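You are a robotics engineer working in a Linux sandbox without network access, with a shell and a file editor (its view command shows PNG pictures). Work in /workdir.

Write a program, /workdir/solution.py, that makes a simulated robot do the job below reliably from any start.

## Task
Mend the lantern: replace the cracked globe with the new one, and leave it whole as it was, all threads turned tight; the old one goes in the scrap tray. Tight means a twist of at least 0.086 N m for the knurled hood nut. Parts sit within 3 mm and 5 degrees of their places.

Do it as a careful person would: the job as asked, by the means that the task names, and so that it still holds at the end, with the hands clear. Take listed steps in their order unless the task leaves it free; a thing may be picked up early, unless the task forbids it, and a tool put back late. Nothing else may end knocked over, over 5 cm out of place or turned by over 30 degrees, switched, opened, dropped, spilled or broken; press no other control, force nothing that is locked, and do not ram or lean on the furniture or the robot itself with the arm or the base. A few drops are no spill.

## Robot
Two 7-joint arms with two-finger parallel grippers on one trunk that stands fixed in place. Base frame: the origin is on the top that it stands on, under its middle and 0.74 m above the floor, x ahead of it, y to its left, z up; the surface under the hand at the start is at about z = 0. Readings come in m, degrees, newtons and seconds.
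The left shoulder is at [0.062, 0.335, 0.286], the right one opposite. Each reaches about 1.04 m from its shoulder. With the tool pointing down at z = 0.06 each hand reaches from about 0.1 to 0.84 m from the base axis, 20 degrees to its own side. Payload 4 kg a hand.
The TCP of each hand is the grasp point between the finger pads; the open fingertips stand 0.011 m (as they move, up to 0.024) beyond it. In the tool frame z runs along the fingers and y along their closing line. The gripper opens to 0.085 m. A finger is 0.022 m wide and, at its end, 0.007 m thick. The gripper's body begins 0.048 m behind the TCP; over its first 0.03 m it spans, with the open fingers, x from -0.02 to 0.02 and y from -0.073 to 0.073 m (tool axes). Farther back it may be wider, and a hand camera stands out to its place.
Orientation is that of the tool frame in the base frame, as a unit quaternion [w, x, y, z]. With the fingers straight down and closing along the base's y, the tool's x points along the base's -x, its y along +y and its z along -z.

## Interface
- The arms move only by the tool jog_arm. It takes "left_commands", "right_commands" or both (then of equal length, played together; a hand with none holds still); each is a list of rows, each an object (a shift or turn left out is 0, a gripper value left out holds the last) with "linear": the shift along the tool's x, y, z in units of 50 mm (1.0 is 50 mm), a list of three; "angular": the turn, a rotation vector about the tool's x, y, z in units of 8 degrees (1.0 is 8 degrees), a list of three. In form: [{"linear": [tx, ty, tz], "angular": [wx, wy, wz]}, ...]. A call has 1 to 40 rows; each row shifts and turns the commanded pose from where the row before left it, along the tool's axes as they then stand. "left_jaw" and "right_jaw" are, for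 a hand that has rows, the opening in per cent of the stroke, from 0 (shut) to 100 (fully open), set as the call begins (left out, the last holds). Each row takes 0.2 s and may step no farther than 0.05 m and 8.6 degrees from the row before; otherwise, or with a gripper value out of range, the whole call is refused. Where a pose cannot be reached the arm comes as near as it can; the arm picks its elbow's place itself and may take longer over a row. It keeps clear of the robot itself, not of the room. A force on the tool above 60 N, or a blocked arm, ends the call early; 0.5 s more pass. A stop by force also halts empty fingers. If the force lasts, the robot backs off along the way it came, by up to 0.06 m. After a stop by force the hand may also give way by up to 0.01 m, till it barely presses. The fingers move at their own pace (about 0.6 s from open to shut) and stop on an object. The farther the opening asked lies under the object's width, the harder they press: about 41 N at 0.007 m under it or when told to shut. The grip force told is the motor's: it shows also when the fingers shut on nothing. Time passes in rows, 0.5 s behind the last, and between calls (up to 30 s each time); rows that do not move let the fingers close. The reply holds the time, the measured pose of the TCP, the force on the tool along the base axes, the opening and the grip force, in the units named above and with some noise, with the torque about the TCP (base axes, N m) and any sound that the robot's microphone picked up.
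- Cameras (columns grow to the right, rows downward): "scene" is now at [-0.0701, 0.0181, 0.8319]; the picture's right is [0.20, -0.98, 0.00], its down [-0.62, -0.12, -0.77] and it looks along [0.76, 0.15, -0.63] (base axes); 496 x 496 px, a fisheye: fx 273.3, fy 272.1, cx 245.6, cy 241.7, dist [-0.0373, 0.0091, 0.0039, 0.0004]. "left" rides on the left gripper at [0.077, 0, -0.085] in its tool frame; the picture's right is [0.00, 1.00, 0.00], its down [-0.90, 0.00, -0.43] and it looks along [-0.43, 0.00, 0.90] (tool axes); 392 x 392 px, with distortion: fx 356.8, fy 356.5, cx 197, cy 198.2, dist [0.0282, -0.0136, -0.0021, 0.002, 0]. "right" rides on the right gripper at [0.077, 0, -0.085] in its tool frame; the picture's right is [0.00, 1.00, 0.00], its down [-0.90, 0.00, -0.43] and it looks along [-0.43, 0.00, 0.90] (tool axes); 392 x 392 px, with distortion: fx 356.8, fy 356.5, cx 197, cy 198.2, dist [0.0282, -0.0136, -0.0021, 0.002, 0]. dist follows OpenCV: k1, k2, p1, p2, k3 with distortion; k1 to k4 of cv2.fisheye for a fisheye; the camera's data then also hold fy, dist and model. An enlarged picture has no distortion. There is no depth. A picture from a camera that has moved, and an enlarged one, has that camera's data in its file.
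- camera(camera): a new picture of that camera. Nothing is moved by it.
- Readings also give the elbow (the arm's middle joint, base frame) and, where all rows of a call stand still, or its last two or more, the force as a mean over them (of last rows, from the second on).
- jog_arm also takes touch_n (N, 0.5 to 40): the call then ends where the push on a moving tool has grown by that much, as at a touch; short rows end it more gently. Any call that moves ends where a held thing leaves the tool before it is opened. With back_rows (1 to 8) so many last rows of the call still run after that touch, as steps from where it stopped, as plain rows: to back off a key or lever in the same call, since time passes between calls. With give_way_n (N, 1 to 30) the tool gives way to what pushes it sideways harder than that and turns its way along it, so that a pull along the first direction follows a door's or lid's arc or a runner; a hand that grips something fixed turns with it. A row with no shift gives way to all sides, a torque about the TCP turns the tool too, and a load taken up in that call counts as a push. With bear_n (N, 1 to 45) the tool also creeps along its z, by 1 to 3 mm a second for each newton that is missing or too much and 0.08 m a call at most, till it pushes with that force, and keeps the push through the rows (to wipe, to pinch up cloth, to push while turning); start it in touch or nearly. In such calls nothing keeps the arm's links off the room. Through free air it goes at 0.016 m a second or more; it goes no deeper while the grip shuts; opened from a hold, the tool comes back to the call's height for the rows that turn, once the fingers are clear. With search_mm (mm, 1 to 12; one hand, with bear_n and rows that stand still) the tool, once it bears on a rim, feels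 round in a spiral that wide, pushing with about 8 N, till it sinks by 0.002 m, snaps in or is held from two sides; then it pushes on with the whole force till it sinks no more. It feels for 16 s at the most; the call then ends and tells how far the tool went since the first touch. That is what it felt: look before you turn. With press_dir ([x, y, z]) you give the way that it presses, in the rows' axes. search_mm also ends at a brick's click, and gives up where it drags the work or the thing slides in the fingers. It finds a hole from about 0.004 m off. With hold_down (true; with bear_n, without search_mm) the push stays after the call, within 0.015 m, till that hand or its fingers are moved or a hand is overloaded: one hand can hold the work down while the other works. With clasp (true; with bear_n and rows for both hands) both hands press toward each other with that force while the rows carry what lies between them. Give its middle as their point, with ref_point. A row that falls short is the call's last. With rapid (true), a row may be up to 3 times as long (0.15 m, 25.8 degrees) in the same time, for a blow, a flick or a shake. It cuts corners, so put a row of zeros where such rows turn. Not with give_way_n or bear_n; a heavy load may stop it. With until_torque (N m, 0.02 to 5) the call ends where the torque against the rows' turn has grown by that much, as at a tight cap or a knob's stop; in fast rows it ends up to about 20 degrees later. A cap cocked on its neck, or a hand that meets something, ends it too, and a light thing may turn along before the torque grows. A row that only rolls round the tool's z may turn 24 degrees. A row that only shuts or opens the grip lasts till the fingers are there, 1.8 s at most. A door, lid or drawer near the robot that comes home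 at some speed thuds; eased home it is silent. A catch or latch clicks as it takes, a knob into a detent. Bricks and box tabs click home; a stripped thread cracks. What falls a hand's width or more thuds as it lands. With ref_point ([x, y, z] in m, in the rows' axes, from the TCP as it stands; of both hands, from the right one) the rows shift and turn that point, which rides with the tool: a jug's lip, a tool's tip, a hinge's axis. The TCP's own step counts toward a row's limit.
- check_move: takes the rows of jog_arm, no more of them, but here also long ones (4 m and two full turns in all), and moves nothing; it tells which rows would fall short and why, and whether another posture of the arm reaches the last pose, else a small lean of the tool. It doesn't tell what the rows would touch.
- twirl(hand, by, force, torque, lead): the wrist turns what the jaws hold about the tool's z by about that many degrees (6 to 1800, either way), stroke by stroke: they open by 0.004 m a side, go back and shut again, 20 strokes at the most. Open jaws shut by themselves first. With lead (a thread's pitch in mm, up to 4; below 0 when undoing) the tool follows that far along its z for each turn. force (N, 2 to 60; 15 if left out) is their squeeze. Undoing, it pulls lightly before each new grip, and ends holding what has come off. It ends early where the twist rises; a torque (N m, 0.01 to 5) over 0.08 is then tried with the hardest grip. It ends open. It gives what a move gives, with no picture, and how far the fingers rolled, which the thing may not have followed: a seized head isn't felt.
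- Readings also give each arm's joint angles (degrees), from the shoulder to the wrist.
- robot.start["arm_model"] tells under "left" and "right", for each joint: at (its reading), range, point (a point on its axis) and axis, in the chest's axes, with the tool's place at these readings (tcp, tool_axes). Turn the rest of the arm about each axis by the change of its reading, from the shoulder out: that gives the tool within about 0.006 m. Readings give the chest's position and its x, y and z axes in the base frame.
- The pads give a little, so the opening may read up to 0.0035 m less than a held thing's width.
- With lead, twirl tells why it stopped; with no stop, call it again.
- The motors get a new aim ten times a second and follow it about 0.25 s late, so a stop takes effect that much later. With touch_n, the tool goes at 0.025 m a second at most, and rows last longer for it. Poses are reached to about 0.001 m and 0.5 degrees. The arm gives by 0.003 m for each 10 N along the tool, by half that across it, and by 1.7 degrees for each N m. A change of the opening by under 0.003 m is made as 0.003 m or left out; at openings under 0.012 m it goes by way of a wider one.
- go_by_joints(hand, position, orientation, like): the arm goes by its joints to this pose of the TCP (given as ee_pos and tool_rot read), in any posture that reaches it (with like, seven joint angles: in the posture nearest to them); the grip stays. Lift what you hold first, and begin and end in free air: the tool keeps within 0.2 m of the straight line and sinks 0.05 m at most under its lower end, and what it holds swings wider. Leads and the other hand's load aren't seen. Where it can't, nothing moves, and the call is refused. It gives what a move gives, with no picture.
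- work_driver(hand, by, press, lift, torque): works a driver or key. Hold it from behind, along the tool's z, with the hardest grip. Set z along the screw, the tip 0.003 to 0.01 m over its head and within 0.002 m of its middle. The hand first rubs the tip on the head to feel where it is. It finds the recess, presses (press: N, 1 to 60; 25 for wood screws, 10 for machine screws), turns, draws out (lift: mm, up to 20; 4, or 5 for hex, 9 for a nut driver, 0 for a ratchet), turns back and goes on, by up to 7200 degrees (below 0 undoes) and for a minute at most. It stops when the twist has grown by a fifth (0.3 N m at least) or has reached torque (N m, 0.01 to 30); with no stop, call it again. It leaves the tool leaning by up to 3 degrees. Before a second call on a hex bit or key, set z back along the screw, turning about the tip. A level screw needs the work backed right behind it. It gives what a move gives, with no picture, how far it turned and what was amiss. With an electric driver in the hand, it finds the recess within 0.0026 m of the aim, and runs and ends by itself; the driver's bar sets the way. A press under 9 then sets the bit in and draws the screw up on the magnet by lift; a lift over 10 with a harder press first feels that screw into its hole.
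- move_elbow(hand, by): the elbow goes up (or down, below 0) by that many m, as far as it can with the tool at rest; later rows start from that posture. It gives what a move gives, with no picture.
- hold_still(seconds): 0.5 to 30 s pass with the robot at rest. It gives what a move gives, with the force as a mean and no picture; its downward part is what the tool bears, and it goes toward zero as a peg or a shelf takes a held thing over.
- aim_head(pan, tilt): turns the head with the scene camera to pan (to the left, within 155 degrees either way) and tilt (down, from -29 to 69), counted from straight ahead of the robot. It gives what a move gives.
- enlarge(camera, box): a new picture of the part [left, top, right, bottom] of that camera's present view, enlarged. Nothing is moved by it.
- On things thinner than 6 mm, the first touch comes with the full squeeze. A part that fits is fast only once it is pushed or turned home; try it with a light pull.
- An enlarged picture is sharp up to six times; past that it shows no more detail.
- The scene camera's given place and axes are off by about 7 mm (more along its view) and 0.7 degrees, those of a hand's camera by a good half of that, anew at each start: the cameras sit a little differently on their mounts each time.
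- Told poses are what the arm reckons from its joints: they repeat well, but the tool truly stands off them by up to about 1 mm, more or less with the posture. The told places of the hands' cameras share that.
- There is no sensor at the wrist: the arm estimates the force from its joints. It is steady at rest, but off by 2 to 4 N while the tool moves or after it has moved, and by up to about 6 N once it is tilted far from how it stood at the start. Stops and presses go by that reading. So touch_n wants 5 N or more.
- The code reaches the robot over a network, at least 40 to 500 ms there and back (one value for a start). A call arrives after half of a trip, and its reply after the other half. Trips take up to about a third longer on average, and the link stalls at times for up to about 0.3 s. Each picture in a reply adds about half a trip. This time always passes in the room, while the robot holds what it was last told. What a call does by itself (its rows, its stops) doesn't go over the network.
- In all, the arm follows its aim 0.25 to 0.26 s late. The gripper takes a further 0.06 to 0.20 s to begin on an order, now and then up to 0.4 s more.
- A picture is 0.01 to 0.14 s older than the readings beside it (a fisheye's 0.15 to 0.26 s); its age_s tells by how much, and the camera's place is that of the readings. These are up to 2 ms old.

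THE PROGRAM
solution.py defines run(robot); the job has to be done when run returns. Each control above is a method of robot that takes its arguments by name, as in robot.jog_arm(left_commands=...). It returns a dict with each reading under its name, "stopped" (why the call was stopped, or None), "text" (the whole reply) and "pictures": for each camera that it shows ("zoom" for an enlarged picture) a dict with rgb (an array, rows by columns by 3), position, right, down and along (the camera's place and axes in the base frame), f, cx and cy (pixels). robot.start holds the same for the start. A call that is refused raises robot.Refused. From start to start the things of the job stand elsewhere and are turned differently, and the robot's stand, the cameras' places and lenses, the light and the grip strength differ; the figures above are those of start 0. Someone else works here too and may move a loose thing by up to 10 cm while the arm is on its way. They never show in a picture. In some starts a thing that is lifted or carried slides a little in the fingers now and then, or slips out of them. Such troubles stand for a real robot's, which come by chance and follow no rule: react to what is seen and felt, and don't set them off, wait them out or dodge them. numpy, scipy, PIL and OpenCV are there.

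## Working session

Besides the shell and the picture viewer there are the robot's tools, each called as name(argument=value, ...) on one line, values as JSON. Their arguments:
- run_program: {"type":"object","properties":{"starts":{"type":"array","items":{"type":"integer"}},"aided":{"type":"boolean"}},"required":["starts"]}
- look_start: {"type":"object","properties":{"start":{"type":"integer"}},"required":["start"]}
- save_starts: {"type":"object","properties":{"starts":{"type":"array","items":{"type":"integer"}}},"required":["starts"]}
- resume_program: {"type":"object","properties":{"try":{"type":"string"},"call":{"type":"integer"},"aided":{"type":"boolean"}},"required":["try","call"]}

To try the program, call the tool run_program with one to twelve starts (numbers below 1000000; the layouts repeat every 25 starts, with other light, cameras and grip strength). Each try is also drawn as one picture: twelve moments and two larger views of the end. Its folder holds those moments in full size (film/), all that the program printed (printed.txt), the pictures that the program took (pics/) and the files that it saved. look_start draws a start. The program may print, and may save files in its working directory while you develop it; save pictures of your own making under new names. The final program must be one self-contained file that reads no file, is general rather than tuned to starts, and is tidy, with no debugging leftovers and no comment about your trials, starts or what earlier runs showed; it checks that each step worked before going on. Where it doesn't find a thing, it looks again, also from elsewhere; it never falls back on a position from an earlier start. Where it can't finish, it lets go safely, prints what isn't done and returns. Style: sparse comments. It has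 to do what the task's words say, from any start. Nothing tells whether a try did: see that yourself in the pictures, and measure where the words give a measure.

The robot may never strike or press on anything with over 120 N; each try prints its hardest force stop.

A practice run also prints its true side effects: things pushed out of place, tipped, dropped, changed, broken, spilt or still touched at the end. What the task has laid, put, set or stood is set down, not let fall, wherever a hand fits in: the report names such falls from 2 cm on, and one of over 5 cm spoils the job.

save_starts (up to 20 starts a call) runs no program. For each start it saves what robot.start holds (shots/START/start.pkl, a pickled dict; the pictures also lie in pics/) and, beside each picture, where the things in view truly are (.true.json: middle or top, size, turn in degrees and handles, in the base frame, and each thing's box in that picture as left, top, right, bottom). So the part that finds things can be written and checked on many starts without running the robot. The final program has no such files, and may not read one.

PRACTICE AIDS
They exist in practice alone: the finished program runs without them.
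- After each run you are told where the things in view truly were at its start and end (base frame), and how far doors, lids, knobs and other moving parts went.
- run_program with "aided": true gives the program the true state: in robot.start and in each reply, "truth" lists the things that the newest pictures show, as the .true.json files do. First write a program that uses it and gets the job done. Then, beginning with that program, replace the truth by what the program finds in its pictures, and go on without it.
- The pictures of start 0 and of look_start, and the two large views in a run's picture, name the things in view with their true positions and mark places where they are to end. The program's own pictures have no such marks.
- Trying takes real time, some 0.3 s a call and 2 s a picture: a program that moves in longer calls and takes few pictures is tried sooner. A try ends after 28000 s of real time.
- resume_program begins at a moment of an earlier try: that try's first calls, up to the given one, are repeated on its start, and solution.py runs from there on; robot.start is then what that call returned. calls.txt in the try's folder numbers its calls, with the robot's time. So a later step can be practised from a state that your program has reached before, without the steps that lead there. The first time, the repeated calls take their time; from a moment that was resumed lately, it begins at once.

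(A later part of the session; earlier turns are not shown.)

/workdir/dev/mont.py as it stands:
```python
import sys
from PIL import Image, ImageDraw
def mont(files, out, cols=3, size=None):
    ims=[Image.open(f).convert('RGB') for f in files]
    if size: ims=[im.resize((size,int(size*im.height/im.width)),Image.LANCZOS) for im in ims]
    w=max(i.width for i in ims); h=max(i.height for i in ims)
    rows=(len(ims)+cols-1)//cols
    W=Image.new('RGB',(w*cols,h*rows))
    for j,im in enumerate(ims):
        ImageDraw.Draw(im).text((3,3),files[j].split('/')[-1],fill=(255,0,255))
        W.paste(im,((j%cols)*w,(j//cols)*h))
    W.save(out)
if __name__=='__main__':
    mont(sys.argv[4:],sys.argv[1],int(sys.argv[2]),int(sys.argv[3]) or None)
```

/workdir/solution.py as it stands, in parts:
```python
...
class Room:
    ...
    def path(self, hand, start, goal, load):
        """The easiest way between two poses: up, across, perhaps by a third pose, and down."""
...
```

View /workdir/pics/m.png

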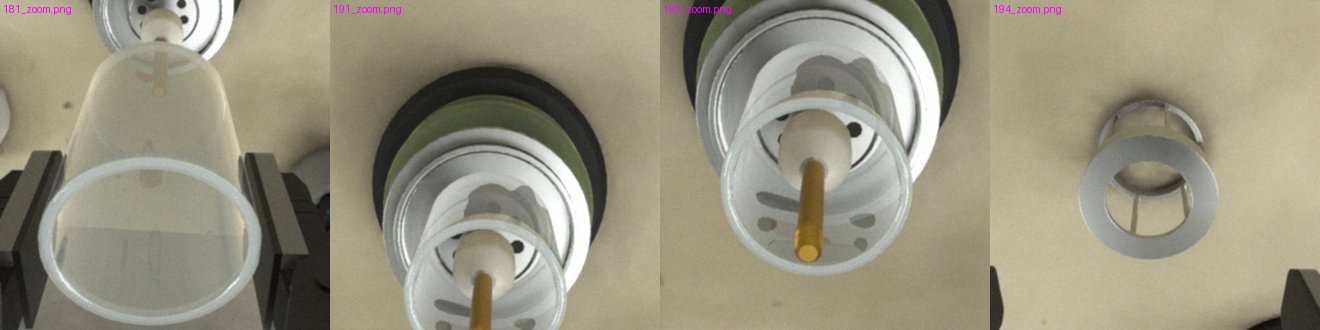

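run_program(starts=[4003,4030,4057,4084,4111,4138,4165,4192,4219,4246,4272,4299], aided=false)

```text
start 4003: the program ran to its end; ended at 712 s after 279 calls; force stops 0; side effects: none; picture: runs/055_start4003/film.png
truly, at the start (base frame, m): lantern burner middle [0.469, 0.013, 0.089], turned 177.0 degrees; new globe middle [0.616, 0.099, 0.033], turned -96.0 degrees; globe guard middle [0.469, 0.013, 0.11], turned 177.0 degrees; lantern hood middle [0.469, 0.013, 0.155], turned 177.0 degrees; knurled hood nut middle [0.469, 0.013, 0.175], turned 177.0 degrees; cracked globe middle [0.469, 0.013, 0.109], turned 177.0 degrees; scrap tray top [0.18, -0.01, 0.004], turned -180.0 degrees; lantern leaflet middle [0.573, -0.249, 0.133], turned 179.0 degrees
truly, at the end (base frame, m): lantern burner middle [0.47, 0.012, 0.089], turned 177.0 degrees; new globe middle [0.471, 0.011, 0.109], turned -96.0 degrees; globe guard middle [0.472, 0.01, 0.11], turned 177.0 degrees; lantern hood middle [0.471, 0.012, 0.155], turned 178.0 degrees; knurled hood nut middle [0.47, 0.012, 0.175], turned 6.0 degrees; cracked globe middle [0.187, -0.009, 0.037], turned 177.0 degrees

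start 4030: the program ran to its end; ended at 759 s after 294 calls; force stops 0; side effects: none; picture: runs/055_start4030/film.png
truly, at the start (base frame, m): lantern burner middle [0.674, 0.129, 0.089], turned -162.0 degrees; new globe middle [0.657, -0.02, 0.033], turned -129.0 degrees; globe guard middle [0.674, 0.129, 0.11], turned -162.0 degrees; lantern hood middle [0.674, 0.129, 0.155], turned -162.0 degrees; knurled hood nut middle [0.674, 0.129, 0.175], turned -162.0 degrees; cracked globe middle [0.674, 0.129, 0.109], turned -162.0 degrees; scrap tray top [0.18, -0.01, 0.004], turned -180.0 degrees; lantern leaflet middle [0.509, -0.25, 0.133], turned 177.0 degrees; scrap tray middle [0.18, -0.01, 0.013], turned -180.0 degrees
truly, at the end (base frame, m): lantern burner middle [0.674, 0.129, 0.089], turned -152.0 degrees; new globe middle [0.675, 0.13, 0.109], turned -128.0 degrees; globe guard middle [0.676, 0.13, 0.11], turned -152.0 degrees; lantern hood middle [0.675, 0.13, 0.155], turned -153.0 degrees; knurled hood nut middle [0.674, 0.129, 0.175], turned 21.0 degrees; cracked globe middle [0.198, -0.008, 0.037], turned -152.0 degrees; scrap tray top [0.18, -0.01, 0.004], turned -180.0 degrees
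truly, parts that move: starch caddy lid turns from 0 (shut) to 105 (open) degrees: -0 at the start, -0 to -0 on the way, -0 at the end

start 4057: the program ran to its end; ended at 767 s after 317 calls; force stops 0; side effects: none; picture: runs/055_start4057/film.png
truly, at the start (base frame, m): lantern burner middle [0.558, 0.0, 0.089], turned -162.0 degrees; new globe middle [0.904, -0.097, 0.033], turned 170.0 degrees; globe guard middle [0.558, 0.0, 0.11], turned -162.0 degrees; lantern hood middle [0.558, 0.0, 0.155], turned -162.0 degrees; knurled hood nut middle [0.558, 0.0, 0.175], turned -162.0 degrees; cracked globe middle [0.558, 0.0, 0.109], turned -162.0 degrees; scrap tray top [0.18, -0.01, 0.004], turned -180.0 degrees; lantern leaflet middle [0.485, -0.243, 0.133], turned -171.0 degrees
truly, at the end (base frame, m): lantern burner middle [0.557, 0.0, 0.089], turned -162.0 degrees; new globe middle [0.557, -0.001, 0.109], turned 169.0 degrees; globe guard middle [0.558, -0.001, 0.11], turned -162.0 degrees; lantern hood middle [0.558, -0.001, 0.155], turned -162.0 degrees; knurled hood nut middle [0.557, 0.0, 0.175], turned 154.0 degrees; cracked globe middle [0.178, -0.019, 0.037], turned -162.0 degrees
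truly, parts that move: starch caddy lid turns from 0 (shut) to 105 (open) degrees: -0 at the start, -0 to -0 on the way, -0 at the end

start 4084: the program ran to its end; ended at 806 s after 304 calls; force stops 0; side effects: none; picture: runs/055_start4084/film.png
truly, at the start (base frame, m): lantern burner middle [0.361, 0.134, 0.089], turned -108.0 degrees; new globe middle [0.305, 0.274, 0.033], turned -92.0 degrees; globe guard middle [0.361, 0.134, 0.11], turned -108.0 degrees; lantern hood middle [0.361, 0.134, 0.155], turned -108.0 degrees; knurled hood nut middle [0.361, 0.134, 0.175], turned -108.0 degrees; cracked globe middle [0.361, 0.134, 0.109], turned -108.0 degrees; scrap tray top [0.36, -0.27, 0.004], turned -90.0 degrees; lantern leaflet middle [0.599, 0.097, 0.133], turned -104.0 degrees; scrap tray middle [0.36, -0.27, 0.013], turned -90.0 degrees
truly, at the end (base frame, m): lantern burner middle [0.362, 0.134, 0.089], turned -111.0 degrees; new globe middle [0.362, 0.135, 0.109], turned -93.0 degrees; globe guard middle [0.362, 0.136, 0.11], turned -111.0 degrees; lantern hood middle [0.362, 0.134, 0.155], turned -111.0 degrees; knurled hood nut middle [0.362, 0.134, 0.175], turned 70.0 degrees; cracked globe middle [0.36, -0.275, 0.037], turned -108.0 degrees; scrap tray top [0.36, -0.27, 0.004], turned -90.0 degrees
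truly, parts that move: starch caddy lid turns from 0 (shut) to 105 (open) degrees: -0 at the start, -0 to -0 on the way, -0 at the end
trying again: the nut is not between the fingers
trying again: the nut is not where it was

start 4111: the program ran to its end; ended at 802 s after 323 calls; force stops 0; side effects: none; picture: runs/055_start4111/film.png
truly, at the start (base frame, m): lantern burner middle [0.233, 0.302, 0.089], turned -65.0 degrees; new globe middle [0.218, 0.012, 0.033], turned -99.0 degrees; globe guard middle [0.233, 0.302, 0.11], turned -65.0 degrees; lantern hood middle [0.233, 0.302, 0.155], turned -65.0 degrees; knurled hood nut middle [0.233, 0.302, 0.175], turned -65.0 degrees; cracked globe middle [0.233, 0.302, 0.109], turned -65.0 degrees; scrap tray top [0.31, -0.32, 0.004], turned -90.0 degrees; starch caddy lid middle [0.26, 0.563, 0.094], turned to -0.0 degrees (shut 0.0, open 105.0); starch caddy middle [0.26, 0.56, 0.045], turned -167.0 degrees; lantern leaflet middle [0.581, -0.037, 0.133], turned -86.0 degrees
truly, at the end (base frame, m): lantern burner middle [0.233, 0.303, 0.089], turned -66.0 degrees; new globe middle [0.233, 0.302, 0.109], turned -99.0 degrees; globe guard middle [0.234, 0.302, 0.11], turned -57.0 degrees; lantern hood middle [0.234, 0.303, 0.155], turned -66.0 degrees; knurled hood nut middle [0.233, 0.303, 0.175], turned 167.0 degrees; cracked globe middle [0.309, -0.334, 0.037], turned -65.0 degrees; scrap tray top [0.31, -0.32, 0.004], turned -90.0 degrees
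truly, parts that move: starch caddy lid turns from 0 (shut) to 105 (open) degrees: -0 at the start, -0 to -0 on the way, -0 at the end
trying again: the nut is not between the fingers
trying again: the nut is not where it was

start 4138: the program ran to its end; ended at 771 s after 288 calls; force stops 0; side effects: none; picture: runs/055_start4138/film.png
truly, at the start (base frame, m): lantern burner middle [0.222, 0.032, 0.089], turned -164.0 degrees; new globe middle [0.262, 0.358, 0.033], turned -108.0 degrees; globe guard middle [0.222, 0.032, 0.11], turned -164.0 degrees; lantern hood middle [0.222, 0.032, 0.155], turned -164.0 degrees; knurled hood nut middle [0.222, 0.032, 0.175], turned -164.0 degrees; scrap tray top [0.31, -0.32, 0.004], turned -90.0 degrees; lantern leaflet middle [0.519, -0.091, 0.133], turned -88.0 degrees; scrap tray middle [0.31, -0.32, 0.013], turned -90.0 degrees; starch caddy lid middle [0.26, 0.563, 0.094], turned to -0.0 degrees (shut 0.0, open 105.0)
truly, at the end (base frame, m): lantern burner middle [0.221, 0.031, 0.089], turned -172.0 degrees; new globe middle [0.22, 0.031, 0.109], turned -109.0 degrees; lantern hood middle [0.221, 0.032, 0.155], turned -172.0 degrees; knurled hood nut middle [0.221, 0.031, 0.175], turned -33.0 degrees; cracked globe middle [0.308, -0.319, 0.037], turned -164.0 degrees; scrap tray top [0.31, -0.32, 0.004], turned -90.0 degrees
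truly, parts that move: starch caddy lid turns from 0 (shut) to 105 (open) degrees: -0 at the start, -0 to -0 on the way, -0 at the end

start 4165: the program ran to its end; ended at 723 s after 282 calls; force stops 0; side effects: none; picture: runs/055_start4165/film.png
truly, at the start (base frame, m): lantern burner middle [0.332, 0.287, 0.089], turned -111.0 degrees; new globe middle [0.236, 0.055, 0.033], turned 138.0 degrees; globe guard middle [0.332, 0.287, 0.11], turned -111.0 degrees; lantern hood middle [0.332, 0.287, 0.155], turned -111.0 degrees; knurled hood nut middle [0.332, 0.287, 0.175], turned -111.0 degrees; cracked globe middle [0.332, 0.287, 0.109], turned -111.0 degrees; scrap tray top [0.36, -0.27, 0.004], turned -90.0 degrees; starch caddy lid middle [0.31, 0.613, 0.094], turned to -0.0 degrees (shut 0.0, open 105.0); starch caddy middle [0.31, 0.61, 0.045], turned -167.0 degrees; lantern leaflet middle [0.656, 0.029, 0.133], turned -87.0 degrees
truly, at the end (base frame, m): lantern burner middle [0.331, 0.29, 0.089], turned -124.0 degrees; new globe middle [0.33, 0.29, 0.109], turned 127.0 degrees; globe guard middle [0.331, 0.29, 0.11], turned -126.0 degrees; lantern hood middle [0.332, 0.291, 0.155], turned -119.0 degrees; knurled hood nut middle [0.331, 0.29, 0.175], turned -120.0 degrees; cracked globe middle [0.362, -0.274, 0.037], turned -111.0 degrees; scrap tray top [0.36, -0.27, 0.004], turned -90.0 degrees
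truly, parts that move: starch caddy lid turns from 0 (shut) to 105 (open) degrees: -0 at the start, -0 to -0 on the way, -0 at the end

start 4192: the program ran to its end; ended at 739 s after 286 calls; force stops 0; side effects: none; picture: runs/055_start4192/film.png
truly, at the start (base frame, m): lantern burner middle [0.243, 0.06, 0.089], turned -121.0 degrees; new globe middle [0.296, 0.26, 0.033], turned 60.0 degrees; globe guard middle [0.243, 0.06, 0.11], turned -121.0 degrees; lantern hood middle [0.243, 0.06, 0.155], turned -121.0 degrees; knurled hood nut middle [0.243, 0.06, 0.175], turned -121.0 degrees; scrap tray top [0.36, -0.27, 0.004], turned -90.0 degrees; lantern leaflet middle [0.607, -0.072, 0.133], turned -73.0 degrees; scrap tray middle [0.36, -0.27, 0.013], turned -90.0 degrees
truly, at the end (base frame, m): lantern burner middle [0.243, 0.06, 0.089], turned -120.0 degrees; new globe middle [0.244, 0.06, 0.109], turned 60.0 degrees; globe guard middle [0.243, 0.06, 0.11], turned -122.0 degrees; lantern hood middle [0.243, 0.059, 0.155], turned -122.0 degrees; knurled hood nut middle [0.243, 0.06, 0.175], turned 98.0 degrees; cracked globe middle [0.357, -0.279, 0.037], turned -121.0 degrees; scrap tray top [0.36, -0.27, 0.004], turned -90.0 degrees
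truly, parts that move: starch caddy lid turns from 0 (shut) to 105 (open) degrees: -0 at the start, -0 to -0 on the way, -0 at the end

start 4219: the program ran to its end; ended at 727 s after 297 calls; force stops 0; side effects: none; picture: runs/055_start4219/film.png
truly, at the start (base frame, m): lantern burner middle [0.479, 0.132, 0.089], turned -147.0 degrees; new globe middle [0.804, -0.046, 0.033], turned 15.0 degrees; globe guard middle [0.479, 0.132, 0.11], turned -147.0 degrees; lantern hood middle [0.479, 0.132, 0.155], turned -147.0 degrees; knurled hood nut middle [0.479, 0.132, 0.175], turned -147.0 degrees; cracked globe middle [0.479, 0.132, 0.109], turned -147.0 degrees; scrap tray top [0.23, -0.01, 0.004], turned -180.0 degrees; lantern leaflet middle [0.373, -0.269, 0.133], turned -174.0 degrees; scrap tray middle [0.23, -0.01, 0.013], turned -180.0 degrees
truly, at the end (base frame, m): lantern burner middle [0.479, 0.132, 0.089], turned -147.0 degrees; new globe middle [0.48, 0.132, 0.109], turned 15.0 degrees; globe guard middle [0.479, 0.132, 0.11], turned -147.0 degrees; lantern hood middle [0.48, 0.132, 0.155], turned -147.0 degrees; knurled hood nut middle [0.479, 0.132, 0.175], turned 178.0 degrees; cracked globe middle [0.224, -0.014, 0.037], turned -147.0 degrees; scrap tray top [0.23, -0.01, 0.004], turned -180.0 degrees

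start 4246: the program ran to its end; ended at 779 s after 305 calls; force stops 0; side effects: none; picture: runs/055_start4246/film.png
truly, at the start (base frame, m): lantern burner middle [0.393, -0.091, 0.089], turned 22.0 degrees; new globe middle [0.067, 0.133, 0.033], turned -51.0 degrees; globe guard middle [0.393, -0.091, 0.11], turned 22.0 degrees; lantern hood middle [0.393, -0.091, 0.155], turned 22.0 degrees; knurled hood nut middle [0.393, -0.091, 0.175], turned 22.0 degrees; cracked globe middle [0.393, -0.091, 0.109], turned 22.0 degrees; scrap tray top [0.72, 0.01, 0.004], turned 0.0 degrees; lantern leaflet middle [0.422, 0.307, 0.133], turned -5.0 degrees
truly, at the end (base frame, m): lantern burner middle [0.393, -0.091, 0.089], turned 22.0 degrees; new globe middle [0.393, -0.092, 0.109], turned -49.0 degrees; globe guard middle [0.392, -0.091, 0.11], turned 23.0 degrees; lantern hood middle [0.393, -0.092, 0.155], turned 21.0 degrees; knurled hood nut middle [0.393, -0.091, 0.175], turned -151.0 degrees; cracked globe middle [0.707, 0.006, 0.037], turned 22.0 degrees; scrap tray top [0.72, 0.01, 0.004], turned 0.0 degrees
truly, parts that move: starch caddy lid turns from 0 (shut) to 105 (open) degrees: -0 at the start, -0 to -0 on the way, -0 at the end
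trying again: stopped in row 6 (right hand): the held thing left the tool; the commanded pose is now the measured one
trying again: stopped in row 5 (right hand): the held thing left the tool; the commanded pose is now the measured one

start 4272: the program ran to its end; ended at 820 s after 339 calls; force stops 0; side effects: none; picture: runs/055_start4272/film.png
truly, at the start (base frame, m): lantern burner middle [0.681, -0.123, 0.089], turned -158.0 degrees; new globe middle [0.858, -0.113, 0.033], turned 124.0 degrees; globe guard middle [0.681, -0.123, 0.11], turned -158.0 degrees; lantern hood middle [0.681, -0.123, 0.155], turned -158.0 degrees; knurled hood nut middle [0.681, -0.123, 0.175], turned -158.0 degrees; cracked globe middle [0.681, -0.123, 0.109], turned -158.0 degrees; scrap tray top [0.516, 0.056, 0.004], turned 25.0 degrees; lantern leaflet middle [0.338, -0.181, 0.133], turned 171.0 degrees; scrap tray middle [0.516, 0.056, 0.013], turned 25.0 degrees
truly, at the end (base frame, m): lantern burner middle [0.682, -0.123, 0.089], turned -158.0 degrees; new globe middle [0.681, -0.124, 0.109], turned 124.0 degrees; globe guard middle [0.681, -0.124, 0.11], turned -159.0 degrees; lantern hood middle [0.681, -0.124, 0.155], turned -158.0 degrees; knurled hood nut middle [0.682, -0.123, 0.175], turned 163.0 degrees; cracked globe middle [0.521, 0.06, 0.037], turned -158.0 degrees; scrap tray top [0.516, 0.056, 0.004], turned 25.0 degrees
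truly, parts that move: starch caddy lid turns from 0 (shut) to 105 (open) degrees: -0 at the start, -0 to -0 on the way, -0 at the end
trying again: the new globe is not between the fingers
trying again: the new globe is not where it was

start 4299: the program ran to its end; ended at 863 s after 319 calls; force stops 0; side effects: none; picture: runs/055_start4299/film.png
truly, at the start (base frame, m): lantern burner middle [0.264, 0.073, 0.089], turned -130.0 degrees; new globe middle [0.22, 0.336, 0.033], turned -64.0 degrees; globe guard middle [0.264, 0.073, 0.11], turned -130.0 degrees; lantern hood middle [0.264, 0.073, 0.155], turned -130.0 degrees; knurled hood nut middle [0.264, 0.073, 0.175], turned -130.0 degrees; cracked globe middle [0.264, 0.073, 0.109], turned -130.0 degrees; scrap tray top [0.31, -0.32, 0.004], turned -90.0 degrees; lantern leaflet middle [0.566, -0.147, 0.133], turned -86.0 degrees; scrap tray middle [0.31, -0.32, 0.013], turned -90.0 degrees
truly, at the end (base frame, m): lantern burner middle [0.264, 0.073, 0.089], turned -133.0 degrees; new globe middle [0.264, 0.073, 0.109], turned -77.0 degrees; globe guard middle [0.264, 0.074, 0.11], turned -139.0 degrees; lantern hood middle [0.264, 0.074, 0.155], turned -134.0 degrees; knurled hood nut middle [0.264, 0.073, 0.175], turned -43.0 degrees; cracked globe middle [0.315, -0.315, 0.037], turned -131.0 degrees; scrap tray top [0.31, -0.32, 0.004], turned -90.0 degrees
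truly, parts that move: starch caddy lid turns from 0 (shut) to 105 (open) degrees: -0 at the start, -0 to -0 on the way, -0 at the end
trying again: the nut is not between the fingers
trying again: the nut is not where it was
```

```bash
cd /workdir && md5sum solution.py runs/055_start4138/solution.py runs/054_start3001/solution.py; grep -c -i -E "open\(|pickle|truth" solution.py; python3 - <<'E'
import glob,sys
sys.path.insert(0,'dev')
from mont import mont
z=sorted(glob.glob('runs/055_start4138/pics/*_zoom.png'))
mont(z[-26:-14],'pics/m.png',6,240)
E
```

```text
641f69072d351880e6163e327e1a37ee  solution.py
641f69072d351880e6163e327e1a37ee  runs/055_start4138/solution.py
641f69072d351880e6163e327e1a37ee  runs/054_start3001/solution.py
0
```

View /workdir/pics/m.png

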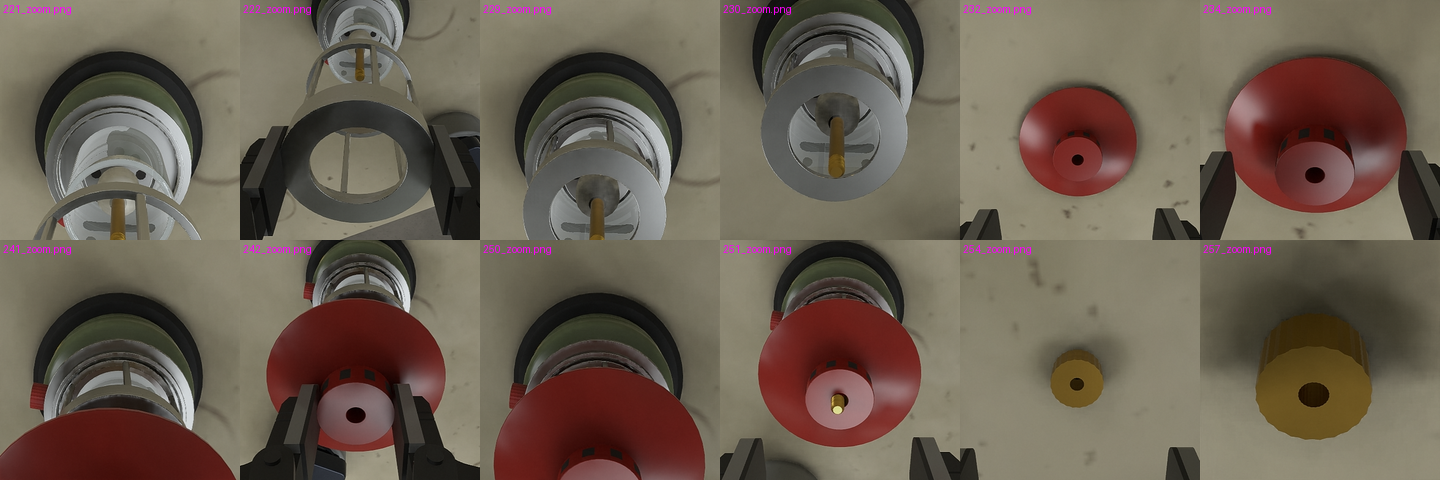

